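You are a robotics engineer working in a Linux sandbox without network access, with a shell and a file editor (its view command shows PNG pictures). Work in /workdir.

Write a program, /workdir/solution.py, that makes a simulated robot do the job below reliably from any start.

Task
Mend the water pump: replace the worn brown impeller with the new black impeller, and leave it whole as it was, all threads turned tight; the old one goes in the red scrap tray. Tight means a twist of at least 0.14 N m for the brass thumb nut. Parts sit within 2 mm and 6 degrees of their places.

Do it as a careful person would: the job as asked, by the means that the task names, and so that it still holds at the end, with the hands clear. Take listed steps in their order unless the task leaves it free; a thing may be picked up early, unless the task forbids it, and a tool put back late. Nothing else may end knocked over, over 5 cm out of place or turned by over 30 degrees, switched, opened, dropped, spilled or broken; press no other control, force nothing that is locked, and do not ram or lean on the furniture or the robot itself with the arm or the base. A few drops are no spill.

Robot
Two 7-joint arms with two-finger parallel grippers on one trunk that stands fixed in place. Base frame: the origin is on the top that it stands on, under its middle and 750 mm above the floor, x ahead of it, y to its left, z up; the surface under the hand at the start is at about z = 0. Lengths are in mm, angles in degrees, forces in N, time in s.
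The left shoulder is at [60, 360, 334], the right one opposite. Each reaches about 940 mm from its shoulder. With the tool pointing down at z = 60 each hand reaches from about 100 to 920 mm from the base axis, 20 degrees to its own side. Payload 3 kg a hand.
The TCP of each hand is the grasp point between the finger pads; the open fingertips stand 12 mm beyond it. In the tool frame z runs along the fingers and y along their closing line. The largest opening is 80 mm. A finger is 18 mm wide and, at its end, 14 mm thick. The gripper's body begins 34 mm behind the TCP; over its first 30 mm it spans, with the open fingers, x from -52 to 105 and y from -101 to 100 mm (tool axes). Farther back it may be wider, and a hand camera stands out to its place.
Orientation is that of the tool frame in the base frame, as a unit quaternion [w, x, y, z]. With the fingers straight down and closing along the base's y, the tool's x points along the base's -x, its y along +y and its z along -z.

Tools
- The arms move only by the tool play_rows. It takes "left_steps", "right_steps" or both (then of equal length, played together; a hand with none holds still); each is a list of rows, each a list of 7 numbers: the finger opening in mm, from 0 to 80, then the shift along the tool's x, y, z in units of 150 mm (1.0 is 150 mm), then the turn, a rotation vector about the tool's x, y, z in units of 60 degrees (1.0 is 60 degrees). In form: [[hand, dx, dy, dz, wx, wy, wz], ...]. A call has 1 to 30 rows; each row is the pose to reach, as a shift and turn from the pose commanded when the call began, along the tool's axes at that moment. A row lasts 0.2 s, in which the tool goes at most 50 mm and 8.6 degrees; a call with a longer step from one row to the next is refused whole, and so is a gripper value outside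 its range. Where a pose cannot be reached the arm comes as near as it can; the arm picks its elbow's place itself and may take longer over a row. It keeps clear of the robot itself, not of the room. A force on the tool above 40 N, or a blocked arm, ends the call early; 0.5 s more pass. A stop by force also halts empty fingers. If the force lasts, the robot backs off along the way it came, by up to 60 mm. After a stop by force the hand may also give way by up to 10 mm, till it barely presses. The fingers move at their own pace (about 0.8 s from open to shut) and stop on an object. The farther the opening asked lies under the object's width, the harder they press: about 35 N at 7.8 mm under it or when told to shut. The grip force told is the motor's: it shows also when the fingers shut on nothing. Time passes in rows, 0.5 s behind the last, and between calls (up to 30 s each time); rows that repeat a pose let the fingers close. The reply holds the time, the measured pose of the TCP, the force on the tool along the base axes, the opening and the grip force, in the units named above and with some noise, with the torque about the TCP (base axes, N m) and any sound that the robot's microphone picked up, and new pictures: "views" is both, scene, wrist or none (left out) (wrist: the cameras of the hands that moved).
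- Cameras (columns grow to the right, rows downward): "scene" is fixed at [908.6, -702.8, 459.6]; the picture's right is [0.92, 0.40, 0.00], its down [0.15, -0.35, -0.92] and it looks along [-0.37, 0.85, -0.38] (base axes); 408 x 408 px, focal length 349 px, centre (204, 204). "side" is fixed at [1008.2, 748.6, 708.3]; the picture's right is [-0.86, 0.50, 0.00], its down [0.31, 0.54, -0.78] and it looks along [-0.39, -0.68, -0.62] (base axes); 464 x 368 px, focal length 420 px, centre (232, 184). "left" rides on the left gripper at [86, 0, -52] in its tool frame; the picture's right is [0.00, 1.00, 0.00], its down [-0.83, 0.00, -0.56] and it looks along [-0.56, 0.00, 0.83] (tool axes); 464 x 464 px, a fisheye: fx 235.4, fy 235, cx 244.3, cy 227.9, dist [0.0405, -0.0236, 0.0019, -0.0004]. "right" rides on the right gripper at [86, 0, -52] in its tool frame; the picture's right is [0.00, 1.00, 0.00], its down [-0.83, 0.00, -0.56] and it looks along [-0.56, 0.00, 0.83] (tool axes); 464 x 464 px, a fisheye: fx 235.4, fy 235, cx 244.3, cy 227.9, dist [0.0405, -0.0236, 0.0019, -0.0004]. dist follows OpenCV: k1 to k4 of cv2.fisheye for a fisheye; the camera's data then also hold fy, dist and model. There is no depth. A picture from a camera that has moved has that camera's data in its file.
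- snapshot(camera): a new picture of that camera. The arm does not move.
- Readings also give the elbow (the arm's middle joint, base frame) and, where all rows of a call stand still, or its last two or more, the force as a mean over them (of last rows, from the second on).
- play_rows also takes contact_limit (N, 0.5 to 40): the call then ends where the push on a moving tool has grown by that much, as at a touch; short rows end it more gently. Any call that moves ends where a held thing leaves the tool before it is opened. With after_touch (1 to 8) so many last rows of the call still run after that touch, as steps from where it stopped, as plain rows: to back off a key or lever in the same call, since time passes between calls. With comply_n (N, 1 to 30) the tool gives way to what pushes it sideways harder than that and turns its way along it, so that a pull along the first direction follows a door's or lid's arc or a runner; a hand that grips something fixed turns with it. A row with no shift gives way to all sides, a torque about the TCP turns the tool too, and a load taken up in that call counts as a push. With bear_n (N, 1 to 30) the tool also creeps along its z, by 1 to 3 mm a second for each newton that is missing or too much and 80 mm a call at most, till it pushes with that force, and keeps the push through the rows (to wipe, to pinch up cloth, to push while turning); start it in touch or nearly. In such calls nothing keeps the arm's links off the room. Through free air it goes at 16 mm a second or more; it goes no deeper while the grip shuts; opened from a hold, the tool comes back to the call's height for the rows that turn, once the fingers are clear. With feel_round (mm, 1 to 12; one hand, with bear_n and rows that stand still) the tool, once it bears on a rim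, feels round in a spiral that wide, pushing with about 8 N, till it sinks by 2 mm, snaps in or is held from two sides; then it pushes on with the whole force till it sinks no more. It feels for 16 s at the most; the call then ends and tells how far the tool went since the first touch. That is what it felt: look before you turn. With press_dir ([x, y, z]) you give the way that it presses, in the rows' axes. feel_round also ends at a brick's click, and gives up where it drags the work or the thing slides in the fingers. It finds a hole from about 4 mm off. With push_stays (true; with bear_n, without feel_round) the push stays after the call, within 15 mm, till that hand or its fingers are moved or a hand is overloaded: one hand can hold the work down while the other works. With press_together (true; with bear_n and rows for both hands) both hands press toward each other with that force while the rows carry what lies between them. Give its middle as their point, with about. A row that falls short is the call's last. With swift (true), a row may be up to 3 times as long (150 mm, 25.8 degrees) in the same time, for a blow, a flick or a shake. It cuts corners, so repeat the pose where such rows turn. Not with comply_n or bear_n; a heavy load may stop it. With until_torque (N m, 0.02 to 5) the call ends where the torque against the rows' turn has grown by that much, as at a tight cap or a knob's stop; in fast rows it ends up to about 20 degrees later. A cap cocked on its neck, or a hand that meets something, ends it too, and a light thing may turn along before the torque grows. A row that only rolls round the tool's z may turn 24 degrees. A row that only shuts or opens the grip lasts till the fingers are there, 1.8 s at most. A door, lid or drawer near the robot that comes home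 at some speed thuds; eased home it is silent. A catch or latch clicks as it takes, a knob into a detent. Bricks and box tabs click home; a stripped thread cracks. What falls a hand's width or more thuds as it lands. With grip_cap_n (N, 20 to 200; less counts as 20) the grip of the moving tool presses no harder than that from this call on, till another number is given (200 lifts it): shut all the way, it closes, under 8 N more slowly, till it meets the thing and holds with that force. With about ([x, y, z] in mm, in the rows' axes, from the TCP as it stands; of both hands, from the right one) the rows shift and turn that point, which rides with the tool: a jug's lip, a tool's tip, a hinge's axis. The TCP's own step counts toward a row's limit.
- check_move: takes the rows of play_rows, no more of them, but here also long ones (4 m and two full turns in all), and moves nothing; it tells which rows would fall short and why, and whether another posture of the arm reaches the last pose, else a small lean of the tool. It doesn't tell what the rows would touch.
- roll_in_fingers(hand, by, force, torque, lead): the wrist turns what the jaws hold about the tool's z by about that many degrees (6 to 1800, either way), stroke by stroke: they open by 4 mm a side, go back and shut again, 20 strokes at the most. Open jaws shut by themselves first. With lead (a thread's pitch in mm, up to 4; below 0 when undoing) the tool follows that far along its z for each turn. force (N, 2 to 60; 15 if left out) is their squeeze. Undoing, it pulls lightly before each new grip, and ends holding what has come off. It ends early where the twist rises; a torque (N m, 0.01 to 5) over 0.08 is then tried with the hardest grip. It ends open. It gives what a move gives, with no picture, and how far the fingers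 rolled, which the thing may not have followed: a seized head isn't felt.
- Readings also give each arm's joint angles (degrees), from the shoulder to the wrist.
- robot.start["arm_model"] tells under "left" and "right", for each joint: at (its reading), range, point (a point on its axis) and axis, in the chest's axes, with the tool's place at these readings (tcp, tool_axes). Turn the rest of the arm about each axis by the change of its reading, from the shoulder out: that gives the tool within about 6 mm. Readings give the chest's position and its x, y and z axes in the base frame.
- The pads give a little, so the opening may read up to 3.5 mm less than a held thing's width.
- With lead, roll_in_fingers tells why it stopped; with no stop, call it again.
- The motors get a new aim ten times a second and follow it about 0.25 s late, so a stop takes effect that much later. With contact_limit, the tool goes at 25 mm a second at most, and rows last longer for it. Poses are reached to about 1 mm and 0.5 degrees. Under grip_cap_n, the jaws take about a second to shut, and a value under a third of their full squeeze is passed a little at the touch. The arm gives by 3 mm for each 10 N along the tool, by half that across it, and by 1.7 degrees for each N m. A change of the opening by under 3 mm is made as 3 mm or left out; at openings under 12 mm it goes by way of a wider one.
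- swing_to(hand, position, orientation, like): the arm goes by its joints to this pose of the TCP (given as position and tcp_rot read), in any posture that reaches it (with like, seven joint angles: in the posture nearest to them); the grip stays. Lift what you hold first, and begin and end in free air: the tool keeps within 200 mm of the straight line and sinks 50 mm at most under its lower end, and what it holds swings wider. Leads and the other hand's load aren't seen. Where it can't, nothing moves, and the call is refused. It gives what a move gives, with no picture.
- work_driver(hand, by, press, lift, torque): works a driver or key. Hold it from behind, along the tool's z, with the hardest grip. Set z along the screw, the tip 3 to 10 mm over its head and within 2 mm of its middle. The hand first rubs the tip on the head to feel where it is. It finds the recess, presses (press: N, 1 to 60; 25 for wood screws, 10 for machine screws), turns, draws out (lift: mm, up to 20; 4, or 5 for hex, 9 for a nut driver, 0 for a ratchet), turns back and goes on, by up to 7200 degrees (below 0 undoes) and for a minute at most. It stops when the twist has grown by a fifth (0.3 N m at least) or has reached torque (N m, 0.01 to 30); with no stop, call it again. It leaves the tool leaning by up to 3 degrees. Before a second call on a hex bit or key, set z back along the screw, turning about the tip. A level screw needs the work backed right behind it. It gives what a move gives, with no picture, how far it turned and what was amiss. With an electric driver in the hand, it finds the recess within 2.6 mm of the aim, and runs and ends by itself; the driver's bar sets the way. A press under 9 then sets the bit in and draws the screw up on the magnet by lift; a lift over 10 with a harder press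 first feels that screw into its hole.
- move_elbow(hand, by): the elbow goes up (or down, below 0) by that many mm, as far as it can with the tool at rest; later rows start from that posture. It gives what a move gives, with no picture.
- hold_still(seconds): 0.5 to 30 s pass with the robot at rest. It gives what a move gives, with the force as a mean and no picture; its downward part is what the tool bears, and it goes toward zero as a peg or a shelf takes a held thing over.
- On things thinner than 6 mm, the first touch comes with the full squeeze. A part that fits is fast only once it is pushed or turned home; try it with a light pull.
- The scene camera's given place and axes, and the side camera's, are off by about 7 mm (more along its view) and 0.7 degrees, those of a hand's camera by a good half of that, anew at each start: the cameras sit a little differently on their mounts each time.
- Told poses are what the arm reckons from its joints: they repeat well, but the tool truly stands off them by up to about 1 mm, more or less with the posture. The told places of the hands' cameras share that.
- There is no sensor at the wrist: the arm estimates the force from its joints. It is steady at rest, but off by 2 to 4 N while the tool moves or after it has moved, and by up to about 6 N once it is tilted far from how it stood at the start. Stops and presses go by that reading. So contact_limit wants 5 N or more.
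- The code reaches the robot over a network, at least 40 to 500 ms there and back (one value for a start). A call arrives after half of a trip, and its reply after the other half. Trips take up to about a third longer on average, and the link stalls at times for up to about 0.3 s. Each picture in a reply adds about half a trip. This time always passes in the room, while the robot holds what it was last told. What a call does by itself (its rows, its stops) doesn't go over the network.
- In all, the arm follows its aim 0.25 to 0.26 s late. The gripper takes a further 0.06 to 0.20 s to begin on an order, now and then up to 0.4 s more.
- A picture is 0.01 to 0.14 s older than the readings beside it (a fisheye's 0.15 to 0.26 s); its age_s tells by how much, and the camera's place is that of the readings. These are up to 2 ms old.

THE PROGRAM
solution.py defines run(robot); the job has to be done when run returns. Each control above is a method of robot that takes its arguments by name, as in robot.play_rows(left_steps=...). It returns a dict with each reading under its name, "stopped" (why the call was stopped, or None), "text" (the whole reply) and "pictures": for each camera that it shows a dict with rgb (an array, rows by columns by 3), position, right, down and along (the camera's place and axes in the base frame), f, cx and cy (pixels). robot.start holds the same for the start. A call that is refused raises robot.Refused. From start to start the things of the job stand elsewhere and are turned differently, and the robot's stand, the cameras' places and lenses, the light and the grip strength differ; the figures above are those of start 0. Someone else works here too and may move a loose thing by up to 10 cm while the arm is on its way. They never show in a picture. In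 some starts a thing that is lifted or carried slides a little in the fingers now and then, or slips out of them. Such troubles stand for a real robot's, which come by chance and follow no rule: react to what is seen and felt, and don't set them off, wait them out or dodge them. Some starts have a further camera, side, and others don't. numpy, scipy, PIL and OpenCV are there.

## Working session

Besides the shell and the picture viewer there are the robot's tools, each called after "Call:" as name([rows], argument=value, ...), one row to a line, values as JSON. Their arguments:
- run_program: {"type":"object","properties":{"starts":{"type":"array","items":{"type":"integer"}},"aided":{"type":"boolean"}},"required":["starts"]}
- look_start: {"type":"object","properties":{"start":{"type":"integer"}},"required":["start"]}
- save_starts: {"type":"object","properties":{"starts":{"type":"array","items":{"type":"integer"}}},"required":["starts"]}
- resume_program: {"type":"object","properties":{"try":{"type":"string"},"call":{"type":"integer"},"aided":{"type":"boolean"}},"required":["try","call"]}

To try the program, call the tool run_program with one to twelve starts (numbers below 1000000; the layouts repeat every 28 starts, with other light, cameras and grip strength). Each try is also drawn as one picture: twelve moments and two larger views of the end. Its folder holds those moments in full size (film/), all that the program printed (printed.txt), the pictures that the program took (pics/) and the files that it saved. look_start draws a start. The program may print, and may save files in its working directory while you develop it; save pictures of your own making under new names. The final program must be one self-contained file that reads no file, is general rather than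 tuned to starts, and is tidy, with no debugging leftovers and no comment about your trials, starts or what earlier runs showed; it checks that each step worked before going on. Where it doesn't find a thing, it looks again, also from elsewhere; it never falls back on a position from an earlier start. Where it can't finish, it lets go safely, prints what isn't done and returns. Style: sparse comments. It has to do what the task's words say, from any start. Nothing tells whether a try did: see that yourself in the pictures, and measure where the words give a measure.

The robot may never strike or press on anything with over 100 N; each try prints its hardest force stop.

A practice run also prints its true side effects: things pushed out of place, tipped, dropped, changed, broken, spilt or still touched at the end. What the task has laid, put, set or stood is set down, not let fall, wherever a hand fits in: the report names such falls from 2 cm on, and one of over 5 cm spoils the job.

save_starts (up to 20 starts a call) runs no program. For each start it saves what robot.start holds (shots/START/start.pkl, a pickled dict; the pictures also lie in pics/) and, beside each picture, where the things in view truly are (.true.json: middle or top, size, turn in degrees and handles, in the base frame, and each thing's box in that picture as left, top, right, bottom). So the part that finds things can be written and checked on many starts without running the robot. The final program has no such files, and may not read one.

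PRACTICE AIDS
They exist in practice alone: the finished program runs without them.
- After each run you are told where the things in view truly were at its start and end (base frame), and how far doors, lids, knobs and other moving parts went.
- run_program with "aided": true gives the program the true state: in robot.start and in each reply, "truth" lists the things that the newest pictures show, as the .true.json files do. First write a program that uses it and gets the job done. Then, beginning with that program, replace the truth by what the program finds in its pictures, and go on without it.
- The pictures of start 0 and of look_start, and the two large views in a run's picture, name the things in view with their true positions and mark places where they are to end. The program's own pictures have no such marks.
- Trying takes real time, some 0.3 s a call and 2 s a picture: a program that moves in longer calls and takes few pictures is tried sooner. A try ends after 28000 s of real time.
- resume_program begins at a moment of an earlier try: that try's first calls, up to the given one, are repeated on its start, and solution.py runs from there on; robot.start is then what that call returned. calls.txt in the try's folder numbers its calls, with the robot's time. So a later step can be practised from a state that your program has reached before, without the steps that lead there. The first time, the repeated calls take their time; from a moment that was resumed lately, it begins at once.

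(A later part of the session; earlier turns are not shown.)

Call:
run_program(starts=[0,2,5,12,19,21], aided=true)

```text
start 0: the program ran to its end; ended at 760 s after 391 calls; force stops 0; side effects: none; picture: runs/019_start0/film.png
truly, at the start (base frame, mm): water pump base middle [440.0, 137.0, 63.0], turned 139.0 degrees; black impeller middle [695.0, -199.0, 20.0], turned -130.0 degrees; cream pump housing middle [440.0, 137.0, 59.0], turned 139.0 degrees; blue slinger ring middle [440.0, 137.0, 81.0], turned 139.0 degrees; brass thumb nut middle [451.0, 74.0, 59.0], turned 139.0 degrees; brass thumb nut middle [376.0, 139.0, 59.0], turned 139.0 degrees; brass thumb nut middle [504.0, 134.0, 59.0], turned 139.0 degrees; brass thumb nut middle [428.0, 200.0, 59.0], turned 139.0 degrees; red scrap tray top [538.0, 387.0, 4.0], turned 91.0 degrees; red scrap tray middle [538.0, 387.0, 15.0], turned 91.0 degrees; pump board middle [445.0, -200.0, 5.0], turned 90.0 degrees; water pump leaflet middle [183.0, -18.0, 133.0], turned 88.0 degrees; used spark plug middle [426.0, 745.0, 45.0], turned 0.0 degrees; used spark plug middle [390.0, 745.0, 45.0], turned 0.0 degrees; spark plug block middle [426.0, 745.0, 15.0], turned 0.0 degrees; new part board middle [648.0, -199.0, 11.0], turned 88.0 degrees
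truly, at the end (base frame, mm): water pump base middle [440.0, 136.0, 63.0], turned 139.0 degrees; steel liner cup middle [499.0, -162.0, 22.0], turned 0.0 degrees; black impeller middle [695.0, -199.0, 20.0], turned -130.0 degrees; cream pump housing middle [396.0, -215.0, 26.0], turned 0.0 degrees; blue slinger ring middle [505.0, -245.0, 14.0], turned 1.0 degrees; brass thumb nut middle [536.0, -294.0, 19.0], turned 121.0 degrees; brass thumb nut middle [385.0, -295.0, 19.0], turned -22.0 degrees; brass thumb nut middle [485.0, -295.0, 19.0], turned 112.0 degrees; brass thumb nut middle [434.0, -295.0, 19.0], turned -94.0 degrees; worn brown impeller middle [406.0, -112.0, 20.0], turned 0.0 degrees; red scrap tray top [538.0, 387.0, 4.0], turned 91.0 degrees; used spark plug middle [426.0, 745.0, 45.0], turned 0.0 degrees; used spark plug middle [390.0, 745.0, 45.0], turned 0.0 degrees; red scrap tray middle [538.0, 387.0, 15.0], turned 91.0 degrees; spark plug block middle [426.0, 745.0, 15.0], turned 0.0 degrees; trolling motor tiller middle [344.0, -813.0, 56.0], turned to -35.0 degrees (shut -35.0, open 35.0)
truly, parts that move: trolling motor tiller turns from -35 (shut) to 35 (open) degrees: -35 at the start, -35 to -35 on the way, -35 at the end
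The pump is not mended: could not scrap the worn impeller

start 2: the program ran to its end; ended at 552 s after 211 calls; force stops 0; side effects: none; picture: runs/019_start2/film.png
truly, at the start (base frame, mm): water pump base middle [456.0, 7.0, 63.0], turned 26.0 degrees; black impeller middle [697.0, -334.0, 20.0], turned 68.0 degrees; cream pump housing middle [456.0, 7.0, 59.0], turned 26.0 degrees; blue slinger ring middle [456.0, 7.0, 81.0], turned 26.0 degrees; brass thumb nut middle [394.0, 21.0, 59.0], turned 26.0 degrees; brass thumb nut middle [484.0, 64.0, 59.0], turned 26.0 degrees; brass thumb nut middle [429.0, -51.0, 59.0], turned 26.0 degrees; brass thumb nut middle [519.0, -7.0, 59.0], turned 26.0 degrees; red scrap tray top [563.0, 305.0, 4.0], turned 87.0 degrees; red scrap tray middle [563.0, 305.0, 15.0], turned 87.0 degrees; pump board middle [445.0, -300.0, 5.0], turned 90.0 degrees; new part board middle [645.0, -295.0, 11.0], turned 90.0 degrees
truly, at the end (base frame, mm): water pump base middle [456.0, 7.0, 63.0], turned 26.0 degrees; steel liner cup middle [500.0, -261.0, 22.0], turned 5.0 degrees; black impeller middle [697.0, -334.0, 20.0], turned 68.0 degrees; cream pump housing middle [375.0, -252.0, 26.0], turned -1.0 degrees; blue slinger ring middle [506.0, -345.0, 14.0], turned 0.0 degrees; brass thumb nut middle [535.0, -395.0, 19.0], turned -85.0 degrees; brass thumb nut middle [385.0, -394.0, 19.0], turned 103.0 degrees; brass thumb nut middle [485.0, -395.0, 19.0], turned -22.0 degrees; brass thumb nut middle [436.0, -395.0, 19.0], turned 88.0 degrees; worn brown impeller middle [415.0, -213.0, 28.0], turned -1.0 degrees; red scrap tray top [563.0, 305.0, 4.0], turned 87.0 degrees; used spark plug middle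 [426.0, 645.0, 45.0], turned 0.0 degrees; used spark plug middle [390.0, 645.0, 45.0], turned 0.0 degrees; spark plug block middle [426.0, 645.0, 15.0], turned 0.0 degrees; plug tester hood middle [182.0, 750.0, 127.0], turned to -0.0 degrees (shut 0.0, open 100.0); invoice pad middle [480.0, 800.0, 4.0], turned 90.0 degrees
truly, parts that move: plug tester hood turns from 0 (shut) to 100 (open) degrees: -0 at the start, -0 to -0 on the way, -0 at the end; spark plug tester test key slides from 0 (shut) to 2 (open) mm: -0 at the start, -0 to -0 on the way, -0 at the end
The pump is not mended: no room for the worn impeller

start 5: the program ran to its end; ended at 735 s after 397 calls; force stops 0; side effects: none; picture: runs/019_start5/film.png
truly, at the start (base frame, mm): water pump base middle [517.0, 7.0, 63.0], turned 102.0 degrees; black impeller middle [709.0, -291.0, 20.0], turned -85.0 degrees; cream pump housing middle [517.0, 7.0, 59.0], turned 102.0 degrees; blue slinger ring middle [517.0, 7.0, 81.0], turned 102.0 degrees; brass thumb nut middle [489.0, -51.0, 59.0], turned 102.0 degrees; brass thumb nut middle [467.0, 47.0, 59.0], turned 102.0 degrees; brass thumb nut middle [567.0, -33.0, 59.0], turned 102.0 degrees; brass thumb nut middle [545.0, 64.0, 59.0], turned 102.0 degrees; red scrap tray top [552.0, 231.0, 4.0], turned 89.0 degrees; red scrap tray middle [552.0, 231.0, 15.0], turned 89.0 degrees; pump board middle [445.0, -350.0, 5.0], turned 90.0 degrees; new part board middle [662.0, -334.0, 11.0], turned 84.0 degrees; used spark plug middle [426.0, 595.0, 45.0], turned 0.0 degrees
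truly, at the end (base frame, mm): water pump base middle [516.0, 6.0, 63.0], turned 102.0 degrees; steel liner cup middle [498.0, -312.0, 22.0], turned -2.0 degrees; black impeller middle [709.0, -291.0, 20.0], turned -85.0 degrees; cream pump housing middle [398.0, -369.0, 26.0], turned -5.0 degrees; blue slinger ring middle [504.0, -395.0, 14.0], turned -1.0 degrees; brass thumb nut middle [533.0, -446.0, 19.0], turned 67.0 degrees; brass thumb nut middle [385.0, -446.0, 19.0], turned -67.0 degrees; brass thumb nut middle [483.0, -446.0, 19.0], turned 170.0 degrees; brass thumb nut middle [434.0, -446.0, 19.0], turned -113.0 degrees; worn brown impeller middle [406.0, -262.0, 20.0], turned 0.0 degrees; red scrap tray top [552.0, 231.0, 4.0], turned 89.0 degrees; used spark plug middle [426.0, 595.0, 45.0], turned 0.0 degrees; used spark plug middle [390.0, 595.0, 45.0], turned 0.0 degrees; spark plug block middle [426.0, 595.0, 15.0], turned 0.0 degrees; invoice pad middle [480.0, 750.0, 4.0], turned 90.0 degrees; plug tester hood middle [182.0, 700.0, 127.0], turned to -0.0 degrees (shut 0.0, open 100.0)
truly, parts that move: plug tester hood turns from 0 (shut) to 100 (open) degrees: -0 at the start, -0 to -0 on the way, -0 at the end; spark plug tester test key slides from 0 (shut) to 2 (open) mm: -0 at the start, -0 to -0 on the way, -0 at the end
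The pump is not mended: could not scrap the worn impeller

start 12: the program ran to its end; ended at 634 s after 383 calls; force stops 0; side effects: none; picture: runs/019_start12/film.png
truly, at the start (base frame, mm): water pump base middle [455.0, 109.0, 63.0], turned 65.0 degrees; black impeller middle [649.0, -131.0, 19.0], turned 127.0 degrees; cream pump housing middle [455.0, 109.0, 59.0], turned 65.0 degrees; blue slinger ring middle [455.0, 109.0, 81.0], turned 65.0 degrees; brass thumb nut middle [397.0, 80.0, 59.0], turned 65.0 degrees; brass thumb nut middle [439.0, 171.0, 59.0], turned 65.0 degrees; brass thumb nut middle [470.0, 47.0, 59.0], turned 65.0 degrees; brass thumb nut middle [512.0, 138.0, 59.0], turned 65.0 degrees; red scrap tray top [536.0, 440.0, 4.0], turned 91.0 degrees; new part board middle [657.0, -197.0, 11.0], turned 91.0 degrees; pump board middle [445.0, -200.0, 5.0], turned 90.0 degrees; red scrap tray middle [536.0, 440.0, 15.0], turned 91.0 degrees
truly, at the end (base frame, mm): water pump base middle [454.0, 109.0, 63.0], turned 65.0 degrees; steel liner cup middle [498.0, -162.0, 22.0], turned 0.0 degrees; black impeller middle [649.0, -131.0, 19.0], turned 127.0 degrees; cream pump housing middle [395.0, -216.0, 26.0], turned 0.0 degrees; blue slinger ring middle [505.0, -237.0, 14.0], turned 0.0 degrees; brass thumb nut middle [534.0, -296.0, 19.0], turned -93.0 degrees; brass thumb nut middle [384.0, -296.0, 19.0], turned 141.0 degrees; brass thumb nut middle [485.0, -296.0, 19.0], turned -12.0 degrees; brass thumb nut middle [435.0, -296.0, 19.0], turned -111.0 degrees; worn brown impeller middle [406.0, -112.0, 20.0], turned 0.0 degrees; red scrap tray top [536.0, 440.0, 4.0], turned 91.0 degrees; red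 scrap tray middle [536.0, 440.0, 15.0], turned 91.0 degrees; used spark plug middle [426.0, 745.0, 45.0], turned 0.0 degrees; used spark plug middle [390.0, 745.0, 45.0], turned 0.0 degrees; spark plug block middle [426.0, 745.0, 15.0], turned 0.0 degrees; trolling motor tiller middle [344.0, -813.0, 56.0], turned to -35.0 degrees (shut -35.0, open 35.0)
truly, parts that move: trolling motor tiller turns from -35 (shut) to 35 (open) degrees: -35 at the start, -35 to -35 on the way, -35 at the end
The pump is not mended: could not scrap the worn impeller

start 19: the program ran to its end; ended at 669 s after 394 calls; force stops 0; side effects: none; picture: runs/019_start19/film.png
truly, at the start (base frame, mm): water pump base middle [552.0, 125.0, 63.0], turned 36.0 degrees; black impeller middle [653.0, -137.0, 20.0], turned -156.0 degrees; cream pump housing middle [552.0, 125.0, 59.0], turned 36.0 degrees; blue slinger ring middle [552.0, 125.0, 81.0], turned 36.0 degrees; brass thumb nut middle [488.0, 128.0, 59.0], turned 36.0 degrees; brass thumb nut middle [569.0, 187.0, 59.0], turned 36.0 degrees; brass thumb nut middle [535.0, 63.0, 59.0], turned 36.0 degrees; brass thumb nut middle [616.0, 122.0, 59.0], turned 36.0 degrees; red scrap tray top [553.0, 413.0, 4.0], turned 91.0 degrees; new part board middle [655.0, -196.0, 11.0], turned 93.0 degrees; pump board middle [441.0, -208.0, 5.0], turned 90.0 degrees; red scrap tray middle [553.0, 413.0, 15.0], turned 91.0 degrees
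truly, at the end (base frame, mm): water pump base middle [552.0, 125.0, 63.0], turned 36.0 degrees; steel liner cup middle [495.0, -171.0, 22.0], turned -180.0 degrees; black impeller middle [653.0, -137.0, 20.0], turned -156.0 degrees; cream pump housing middle [391.0, -224.0, 26.0], turned 180.0 degrees; blue slinger ring middle [501.0, -254.0, 14.0], turned 180.0 degrees; brass thumb nut middle [532.0, -304.0, 19.0], turned 3.0 degrees; brass thumb nut middle [383.0, -304.0, 19.0], turned 0.0 degrees; brass thumb nut middle [481.0, -304.0, 19.0], turned -85.0 degrees; brass thumb nut middle [430.0, -304.0, 19.0], turned 82.0 degrees; worn brown impeller middle [402.0, -120.0, 20.0], turned -180.0 degrees; red scrap tray top [553.0, 413.0, 4.0], turned 91.0 degrees; used spark plug middle [426.0, 745.0, 45.0], turned 0.0 degrees; used spark plug middle [390.0, 745.0, 45.0], turned 0.0 degrees; red scrap tray middle [553.0, 413.0, 15.0], turned 91.0 degrees; spark plug block middle [426.0, 745.0, 15.0], turned 0.0 degrees; trolling motor tiller middle [344.0, -813.0, 56.0], turned to -35.0 degrees (shut -35.0, open 35.0)
truly, parts that move: trolling motor tiller turns from -35 (shut) to 35 (open) degrees: -35 at the start, -35 to -35 on the way, -35 at the end
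The pump is not mended: could not scrap the worn impeller

start 21: the program ran to its end; ended at 610 s after 378 calls; force stops 0; side effects: none; picture: runs/019_start21/film.png
truly, at the start (base frame, mm): water pump base middle [527.0, -85.0, 63.0], turned 72.0 degrees; black impeller middle [707.0, -451.0, 17.0], turned -81.0 degrees; cream pump housing middle [527.0, -85.0, 59.0], turned 72.0 degrees; blue slinger ring middle [527.0, -85.0, 81.0], turned 72.0 degrees; brass thumb nut middle [473.0, -120.0, 59.0], turned 72.0 degrees; brass thumb nut middle [504.0, -25.0, 59.0], turned 72.0 degrees; brass thumb nut middle [550.0, -145.0, 59.0], turned 72.0 degrees; brass thumb nut middle [580.0, -50.0, 59.0], turned 72.0 degrees; red scrap tray top [548.0, 230.0, 4.0], turned 90.0 degrees; new part board middle [645.0, -395.0, 11.0], turned 90.0 degrees; pump board middle [445.0, -400.0, 5.0], turned 90.0 degrees; red scrap tray middle [548.0, 230.0, 15.0], turned 90.0 degrees
truly, at the end (base frame, mm): water pump base middle [527.0, -85.0, 63.0], turned 72.0 degrees; steel liner cup middle [498.0, -362.0, 22.0], turned 0.0 degrees; black impeller middle [707.0, -451.0, 17.0], turned -81.0 degrees; cream pump housing middle [395.0, -416.0, 26.0], turned 1.0 degrees; blue slinger ring middle [505.0, -446.0, 14.0], turned 1.0 degrees; brass thumb nut middle [535.0, -495.0, 19.0], turned -96.0 degrees; brass thumb nut middle [384.0, -495.0, 19.0], turned 120.0 degrees; brass thumb nut middle [483.0, -496.0, 19.0], turned 54.0 degrees; brass thumb nut middle [434.0, -496.0, 19.0], turned -96.0 degrees; worn brown impeller middle [404.0, -312.0, 20.0], turned 0.0 degrees; red scrap tray top [548.0, 230.0, 4.0], turned 90.0 degrees; used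 spark plug middle [426.0, 545.0, 45.0], turned 0.0 degrees; used spark plug middle [390.0, 545.0, 45.0], turned 0.0 degrees; spark plug block middle [426.0, 545.0, 15.0], turned 0.0 degrees; invoice pad middle [480.0, 700.0, 4.0], turned 90.0 degrees; pump board middle [445.0, -400.0, 5.0], turned 90.0 degrees
truly, parts that move: plug tester hood turns from 0 (shut) to 100 (open) degrees: -0 at the start, -0 to -0 on the way, -0 at the end; spark plug tester test key slides from 0 (shut) to 2 (open) mm: -0 at the start, -0 to -0 on the way, -0 at the end
The pump is not mended: could not scrap the worn impeller
```

```bash
cd /workdir; cat lg.sh; ./lg.sh runs/019_start0 220 | tail -25; echo; ./lg.sh runs/019_start2 220 | tail -25
```

```text
#!/bin/bash
sed 's/  */ /g; s/\[ /[/g; s/ \]/]/g; s/ \[\]$//' $1/log.txt | cut -c1-${2:-330}
 712 SCRAP worn impeller
 712 ~ no reach
 712 ~ no reach
 712 ~ no reach
 712 ~ no reach
 712 ~ no reach
 712 grasp None
 712 LAY_OUT worn impeller
 717 . #47 worn impeller 0.77 d [-0.4 -0.1 0.] err [-0.5 0.1 0.] yaw -0.7
 717 grasp [405.5 -111.9 26. -0.7 0. 0.]
 730 ease [0.1 0.1 0.6] [0.6 1.7 -0.3] w 37.2 9.1
 733 . #48 worn impeller 0.76 d [0. 0. 0.] err [-0.2 0. 0.] yaw -0.5
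 733 SCRAP worn impeller
 733 ~ no reach
 733 ~ no reach
 733 ~ no reach
 733 ~ no reach
 733 ~ no reach
 733 grasp None
 733 LAY_OUT worn impeller
 737 . #49 worn impeller 0.77 d [-0.4 0.1 0.] err [-0.6 0.2 0.] yaw -0.2
 737 grasp [405.4 -111.8 26. 0.8 0. -0.]
 752 ease [0.1 0.4 0.6] [0.7 2.6 2.8] w 37.5 9.9
 755 . #50 worn impeller 0.77 d [-0.1 0.2 0.] err [-0.4 0.6 0.] yaw 0.2
 760 END

 438 grasp [457.9 7.4 92.5 26.1 45. 0.]
 457 ease [0.5 -0.4 1.5] [-2.8 2.3 2.9] w 31.1 23.7
 459 . #27 ring 0.89 d [-0.5 -0.6 0.] err [-1.2 -0.7 0.]
 459 LAY_OUT housing
 464 . #28 pump 0.86 d [0.3 -0.5 0.] err [0.4 -1.] yaw -0.0
 464 . #28 housing 0.68 d [-0. 0.2 0.] err [0.4 0.2 0.] yaw 0.1
 464 grasp [458.2 6.9 73. 26.1 45. 0.]
 483 ease [0.1 0.2 1.5] [-4. -0.7 3.3] w 59.6 33.8
 485 . #29 housing 0.71 d [-0.5 -0.2 0.] err [-0.6 -0.7 0.] yaw 0.2
 485 LAY_OUT cup
 490 . #30 open pump 0.83 d [-0.5 -0.1 0.] err [-0.1 -1.1] yaw 0.0
 490 . #30 cup 0.40 d [0.4 0. 0.] err [0.3 -0.1 0.5]
 490 . #30 worn impeller 0.11 d [2.7 2.6 0.] 
 490 grasp [457.7 6.7 59. 26. 45. 0.]
 510 ease [1.1 0.4 2.7] [-1.1 1.4 -0.4] w 52.9 33.4
 512 . #31 cup 0.62 d [-0.6 0.2 0.] err [-1.6 -0.1 -0.5]
 516 . #32 open pump 0.83 d [0.4 -0.1 0.] err [0.3 -1.2] yaw -0.1
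 516 . #32 worn impeller 0.65 d [-1.6 -0.8 0.] err [-1.3 -2. 0.] yaw -0.2
 516 LAY_OUT worn impeller
 519 . #33 open pump 0.79 d [-0.3 0.6 0.] err [-0.1 -0.7] yaw 0.0
 519 . #33 worn impeller 0.61 d [-1.7 -0.6 0.] err [-1.8 -1.3 0.] yaw -0.4
 519 grasp [457.8 7.2 59. 25.6 45. 0.]
 536 ease [0.7 0.8 27.6] [0.5 0.1 0.8] w 47.0 34.2
 546 ease [1.2 -0.5 34.5] [-0.5 0.9 0.8]
 552 END
```

```bash
cd /workdir; wc -l src/*; cat src/a_base.py src/b_world.py src/d_arm.py
```

```text
   48 src/a_base.py
   82 src/b_world.py
  231 src/c_see.py
  156 src/d_arm.py
  561 src/e_job.py
   60 src/z_debug.py
 1138 total
"""Replaces the impeller of a water pump, guided by the hand cameras."""
import time
from collections import namedtuple

import cv2
import numpy as np
from scipy.ndimage import maximum_filter1d
from scipy.optimize import least_squares
from scipy.spatial.transform import Rotation as Rot

UP = np.array([0.0, 0.0, 1.0])
RANDOM = np.random.default_rng(0)


class Stuck(Exception):
    """The job can't go on."""


class Slipped(Exception):
    """A part has left the fingers; the arguments are the arm and the part."""


def wrap(angle, about=0.0, period=360.0):
    return (angle - about + period / 2) % period - period / 2 + about


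def unit(angle):
    return np.array([np.cos(np.radians(angle)), np.sin(np.radians(angle))])


def bearing(v):
    return float(np.degrees(np.arctan2(v[1], v[0])))


def distance(a, b):
    return float(np.hypot(a[0] - b[0], a[1] - b[1]))


def at(xy, z):
    return np.array([xy[0], xy[1], z], float)


def rotation(vector):
    return Rot.from_rotvec(vector, degrees=True).as_matrix()


def box(xs, ys, zs):
    return np.array([(x, y, z) for x in xs for y in ys for z in zs], float)


# ---------------------------------------------------------------- things and free room

BOARD_TOP, TRAY_FLOOR, SEAT, FLANGE_TOP, STUD_TOP, DOME_TOP, SHAFT_TOP = 9.0, 4.0, 42.0, 49.0, 64.0, 76.0, 125.0
STUDS = [(-50, 40), (-50, -40), (50, -40), (50, 40)]
BOLTS = [(u, v) for u in (-88, 88) for v in (-62, 62)]

# hold: the TCP's height over the underside; opening, grip: the openings to approach and to hold with (rubber is held
# lightly); seat: the underside's height on the pump; period: the turn after which it looks the same (0: round)
Kind = namedtuple('Kind', 'radius height hold opening grip seat period')
KINDS = {'nut': Kind(11, 20, 20, 34, 0, FLANGE_TOP, 0), 'ring': Kind(16, 10, 16.5, 46, 25, DOME_TOP, 0),
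         'housing': Kind(30, 34, 31, 78, 0, SEAT, 360), 'cup': Kind(27, 25, 17, 70, 0, SEAT, 0),
         'worn impeller': Kind(24, 22, 17, 64, 35, SEAT, 60), 'new impeller': Kind(24, 22, 17, 64, 35, SEAT, 60)}

# upright blocks (u, v, half length, half width, rounding, bottom, top) that make up each thing
SOLIDS = {name: [(0, 0, 0, 0, kind.radius, 0, kind.height)] for name, kind in KINDS.items()}
SOLIDS.update({
    'housing': [(0, 0, 50, 40, 11, 0, 7), (0, 0, 0, 0, 30, 7, 34), (43, 0, 0, 0, 9, 7, 34)],
    'pump': [(0, 0, 100, 75, 0, 0, 12), (0, 0, 64, 46, 11, 12, SEAT), (0, 0, 0, 0, 7, SEAT, SHAFT_TOP)] +
            [(*c, 0, 0, 3, SEAT, STUD_TOP) for c in STUDS] + [(*c, 0, 0, 7, 12, 19) for c in BOLTS],
    'board': [(0, 0, 130, 120, 0, 0, BOARD_TOP)],
    'small board': [(0, 0, 60, 55, 0, 0, BOARD_TOP), (0, 0, 0, 0, 6, BOARD_TOP, 21)],
    'tray': [(0, 0, 75, 60, 0, 0, TRAY_FLOOR)] + [(s * 73, 0, 2, 60, 0, 0, 30) for s in (-1, 1)] +
            [(0, s * 58, 75, 2, 0, 0, 30) for s in (-1, 1)]})


class Thing:
    """A loose part is placed by its middle, any other thing by the middle of its base."""

    def __init__(self, name, xy=(0, 0), z=0.0, yaw=0.0):
        self.name, self.kind = name, KINDS.get(name)
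        self.half = self.kind.height / 2 if self.kind else 0.0
        self.hull = np.array([(*(np.array([u, v]) + np.sign(unit(a).round(3)) * [hu, hv] + r * unit(a)), z - self.half)
                              for u, v, hu, hv, r, *ends in SOLIDS[name] for z in ends for a in range(0, 360, 15)])
        self.centre, self.turn = at(xy, z + self.half), rotation(UP * yaw)
        self.mounted = False

    xy = property(lambda self: self.centre[:2])
    z = property(lambda self: self.points()[:, 2].min())
    yaw = property(lambda self: bearing(self.turn[:, 0]))
    lean = property(lambda self: float(np.degrees(np.arccos(np.clip(self.turn[2, 2], -1, 1)))))

    def points(self):
        return self.centre + self.hull @ self.turn.T

    def local(self, u, v):
        return self.xy + self.turn[:2, :2] @ [u, v]

    def covers(self, xy, inset):
        return np.all(abs((xy - self.xy) @ self.turn[:2, :2]) < np.subtract(SOLIDS[self.name][0][2:4], inset))

    def adopt(self, fit):
        self.centre, self.turn = fit.centre, fit.turn
        if self.lean > 90 and self.name in ('ring', 'new impeller'):
            self.turn = self.turn * [1, -1, -1]

    def settle(self, floor):
        """Lets the part come to rest on the nearest of its ends or its side."""
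        hinge = np.cross(UP, self.turn[:, 2])
        self.turn = rotation(hinge / (np.linalg.norm(hinge) + 1e-9) * -wrap(self.lean, 0, 90)) @ self.turn
        self.centre = self.centre + UP * (floor - self.z)

    def height(self, xy, margin):
        if self.lean > 10:
            points = self.points()
            near = np.linalg.norm(xy - self.xy, axis=-1) <= np.linalg.norm(points[:, :2] - self.xy, axis=1).max() + margin
            return near * points[:, 2].max()
        u, v = np.moveaxis((xy - self.xy) @ self.turn[:2, :2], -1, 0)
        top = np.zeros(xy.shape[:-1])
        for cu, cv, hu, hv, radius, _, z in SOLIDS[self.name]:
            away = np.hypot(np.maximum(abs(u - cu) - hu, 0), np.maximum(abs(v - cv) - hv, 0))
            top = np.where(away <= radius + margin, np.maximum(top, self.centre[2] - self.half + z), top)
        return top


def skyline(things, xy, margin):
    """Height of whatever stands within margin of these places; the leaflet leans before the trunk."""
    top = np.where(abs(xy[..., 1]) < 310, np.clip((305 + margin - xy[..., 0]) * 1.4, 0, 270), 0.0)
    for thing in things:
        top = np.maximum(top, thing.height(xy, margin))
    return top


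# ---------------------------------------------------------------- moving

def pose_at(xy, z, yaw=0.0, tilt=0.0, roll=0.0):
    """At zero the fingers point down and close along y; tilt raises the camera, roll tips the closing line."""
    return np.array([xy[0], xy[1], z, yaw, tilt, roll], float)


def attitude(pose):
    return Rot.from_euler('ZXY', [pose[3], pose[5], 180 + pose[4]], degrees=True).as_matrix()


def raised(pose, by):
    return pose + [0, 0, by, 0, 0, 0]


def hand_points(opening):
    """Points on the fingers, the palm, the wrist and the camera, in tool axes."""
    half = opening / 2
    fingers = [(x, s * (half + out), z) for s in (-1, 1) for x in (-9, 0, 9) for out, z in
               ((0, 12), (7, 12), (14, 12), (0, 2), (14, 2), (0, -7), (16, -7), (22, -16), (28, -25))]
    palm = [(x, y, z) for y in range(-100, 101, 8) for x, z in
            ((22, -34), (8, -34), (-6, -34), (-20, -34), (-20, -50), (-20, -66), (-20, -82))]
    back = [(x, y, z) for y in (-16, -5, 5, 16) for x, z in
            ((-30, -42), (-41, -42), (-52, -42), (-52, -57), (-52, -72), (-52, -87))]
    camera = [(x, y, z) for y in (-20, -7, 7, 20) for x, z in ((75, -47), (87, -47), (99, -47), (110, -47), (110, -86))]
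    wrist = [(*(55 * unit(a)), z) for a in range(0, 360, 30) for z in (-100, -130, -160)]
    return np.array(fingers + palm + back + camera + wrist, float)


def lowest(things, pose, points, margin):
    """The lowest height of this pose at which these points of the tool touch nothing."""
    points = points @ attitude(pose).T
    return np.max(skyline(things, pose[:2] + points[:, :2], margin) - points[:, 2])


class Arm:
    def __init__(self, robot, side):
        self.robot, self.side = robot, side
        self.sign = 1 if side == 'left' else -1
        self.opening, self.aim, self.parked = 80.0, np.zeros(6), False
        self.load = self.offset = self.twist = None
        self.mount, self.cast = np.zeros(6), 0.0
        self.read(robot.start)
        self.resync()
        palm = np.median(tones(self.look().picture)[425:445, 200:290], axis=(0, 1))
        self.cast = palm - palm.mean()

    def read(self, reply):
        self.pos, self.torque = (np.array(reply[self.side + key], float) for key in ('_position', '_ft_torque'))
        self.width, self.squeeze = (reply[self.side + key] for key in ('_gripper_width', '_gripper_force'))
        self.rot = Rot.from_quat(np.roll(reply[self.side + '_tcp_rot'], -1)).as_matrix()

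    def resync(self):
        """Rows count from the commanded pose (origin, axes); after a stop that is the measured one."""
        self.origin, self.axes = self.pos.copy(), self.rot.copy()
        yaw, roll, tilt = Rot.from_matrix(self.rot * [-1, 1, -1]).as_euler('ZXY', degrees=True)
        self.aim = np.r_[self.pos, wrap(yaw, self.aim[3]), tilt, roll]

    def trim(self):
        """In free air the measured pose tells how far the commanded one has drifted."""
        miss = self.pos - self.origin
        self.origin = self.origin + miss * (0.5 if np.linalg.norm(miss) < 1.5 else 0.9)
        self.axes = rotation(0.4 * Rot.from_matrix(self.rot @ self.axes.T).as_rotvec(degrees=True)) @ self.axes

    def look(self):
        time.sleep(0.3)  # pictures lag behind the readings
        return View(self.robot.snapshot(camera=self.side)['pictures'][self.side], self)

    def outward(self, xy):
        return bearing(xy - np.array([60, 360 * self.sign]))

    def mid_yaw(self, xy):
        """The yaw that puts the last joint in the middle of its range."""
        return self.outward(xy) - 45 * self.sign

    def rows(self, steps):
        rows, last = [], np.zeros(3)
        for pose, opening in steps:
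            turn = Rot.from_matrix(self.axes.T @ attitude(pose)).as_rotvec(degrees=True)
            other = turn * (1 - 360 / max(np.linalg.norm(turn), 1))
            last = other if np.linalg.norm(turn) > 90 and other @ last > turn @ last else turn
            rows.append([float(v) for v in (opening, *(pose[:3] - self.origin) @ self.axes / 150, *last / 60)])
        return {self.side + '_steps': rows}

    def play(self, steps, free=False, **options):
        """Plays (pose, opening) steps and tells whether they ran to their end."""
        reply = self.robot.play_rows(**self.rows(steps), **options)
        self.read(reply)
        self.aim, self.opening = steps[-1]
        self.origin, self.axes, self.parked = self.aim[:3], attitude(self.aim), False
        ended = not reply['stopped'] and 'out of reach' not in reply['text']
        if not ended:
            self.resync()
        elif free:
            self.trim()
        if self.load:
            part = self.load
            part.centre, part.turn = self.pos + self.rot @ self.offset, self.rot @ self.twist
            if 'left the tool' in reply['text'] or not self.holds(part):
                self.load = None
                raise Slipped(self, part)
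        return ended

    def follow(self, poses, opening, **options):
        return all(self.play([(pose, opening) for pose in poses[i:i + 24]], **options) for i in range(0, len(poses), 24))

    def count(self, goal, speed):
        way = goal - self.aim
        return int(np.ceil(max(np.linalg.norm(way[:3]) / (0.2 * speed), np.linalg.norm(way[3:]) / 7, 1)))

    def move(self, goal, opening=None, speed=100, hold=0, free=True, **options):
        poses = list(np.linspace(self.aim, goal, self.count(goal, speed) + 1)[1:]) + [goal] * hold
        return self.follow(poses, self.opening if opening is None else opening, free=free, **options)

    def rise(self, by, speed=120):
        return self.move(raised(self.aim, by), speed=speed)

    def ease(self, goal, limit=12):
        """Goes slowly, and no farther than a touch."""
        return self.move(goal, speed=25, free=False, contact_limit=limit)

    def feel(self):
        """Bears down and feels round for the hole."""
        self.play([(self.aim, self.opening)] * 3, bear_n=10, feel_round=3, press_dir=(-self.axes[2]).tolist())
        self.resync()

    def grip(self, opening):
        self.move(self.aim, opening, free=False)

    def reaches(self, poses):
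        steps, last = [], self.aim
        for pose in poses:
            steps += [(p, self.opening) for p in np.linspace(last, pose, int(abs(pose[3] - last[3]) // 45) + 2)[1:]]
            last = pose
        return 'short' not in self.robot.check_move(**self.rows(steps))['text']

    def holds(self, part):
        return self.squeeze > 2.5 and self.width > part.kind.radius

    def seize(self, part):
        """Notes how the part sits in the fingers."""
        self.load, self.offset, self.twist = part, (part.centre - self.pos) @ self.rot, self.rot.T @ part.turn

    def release(self):
        part, self.load = self.load, None
        self.grip(part.kind.opening)

    def load_points(self):
        return self.offset + self.load.hull @ self.twist.T if self.load else np.zeros((0, 3))

    def bringing(self, xy, z, yaw, tilt):
        """The pose that brings the held part's middle over xy and its underside to z."""
        axes = attitude(pose_at(xy, z, yaw, tilt))
        return pose_at(xy - (axes @ self.offset)[:2], z - np.min(self.load_points() @ axes[2]), yaw, tilt)
```

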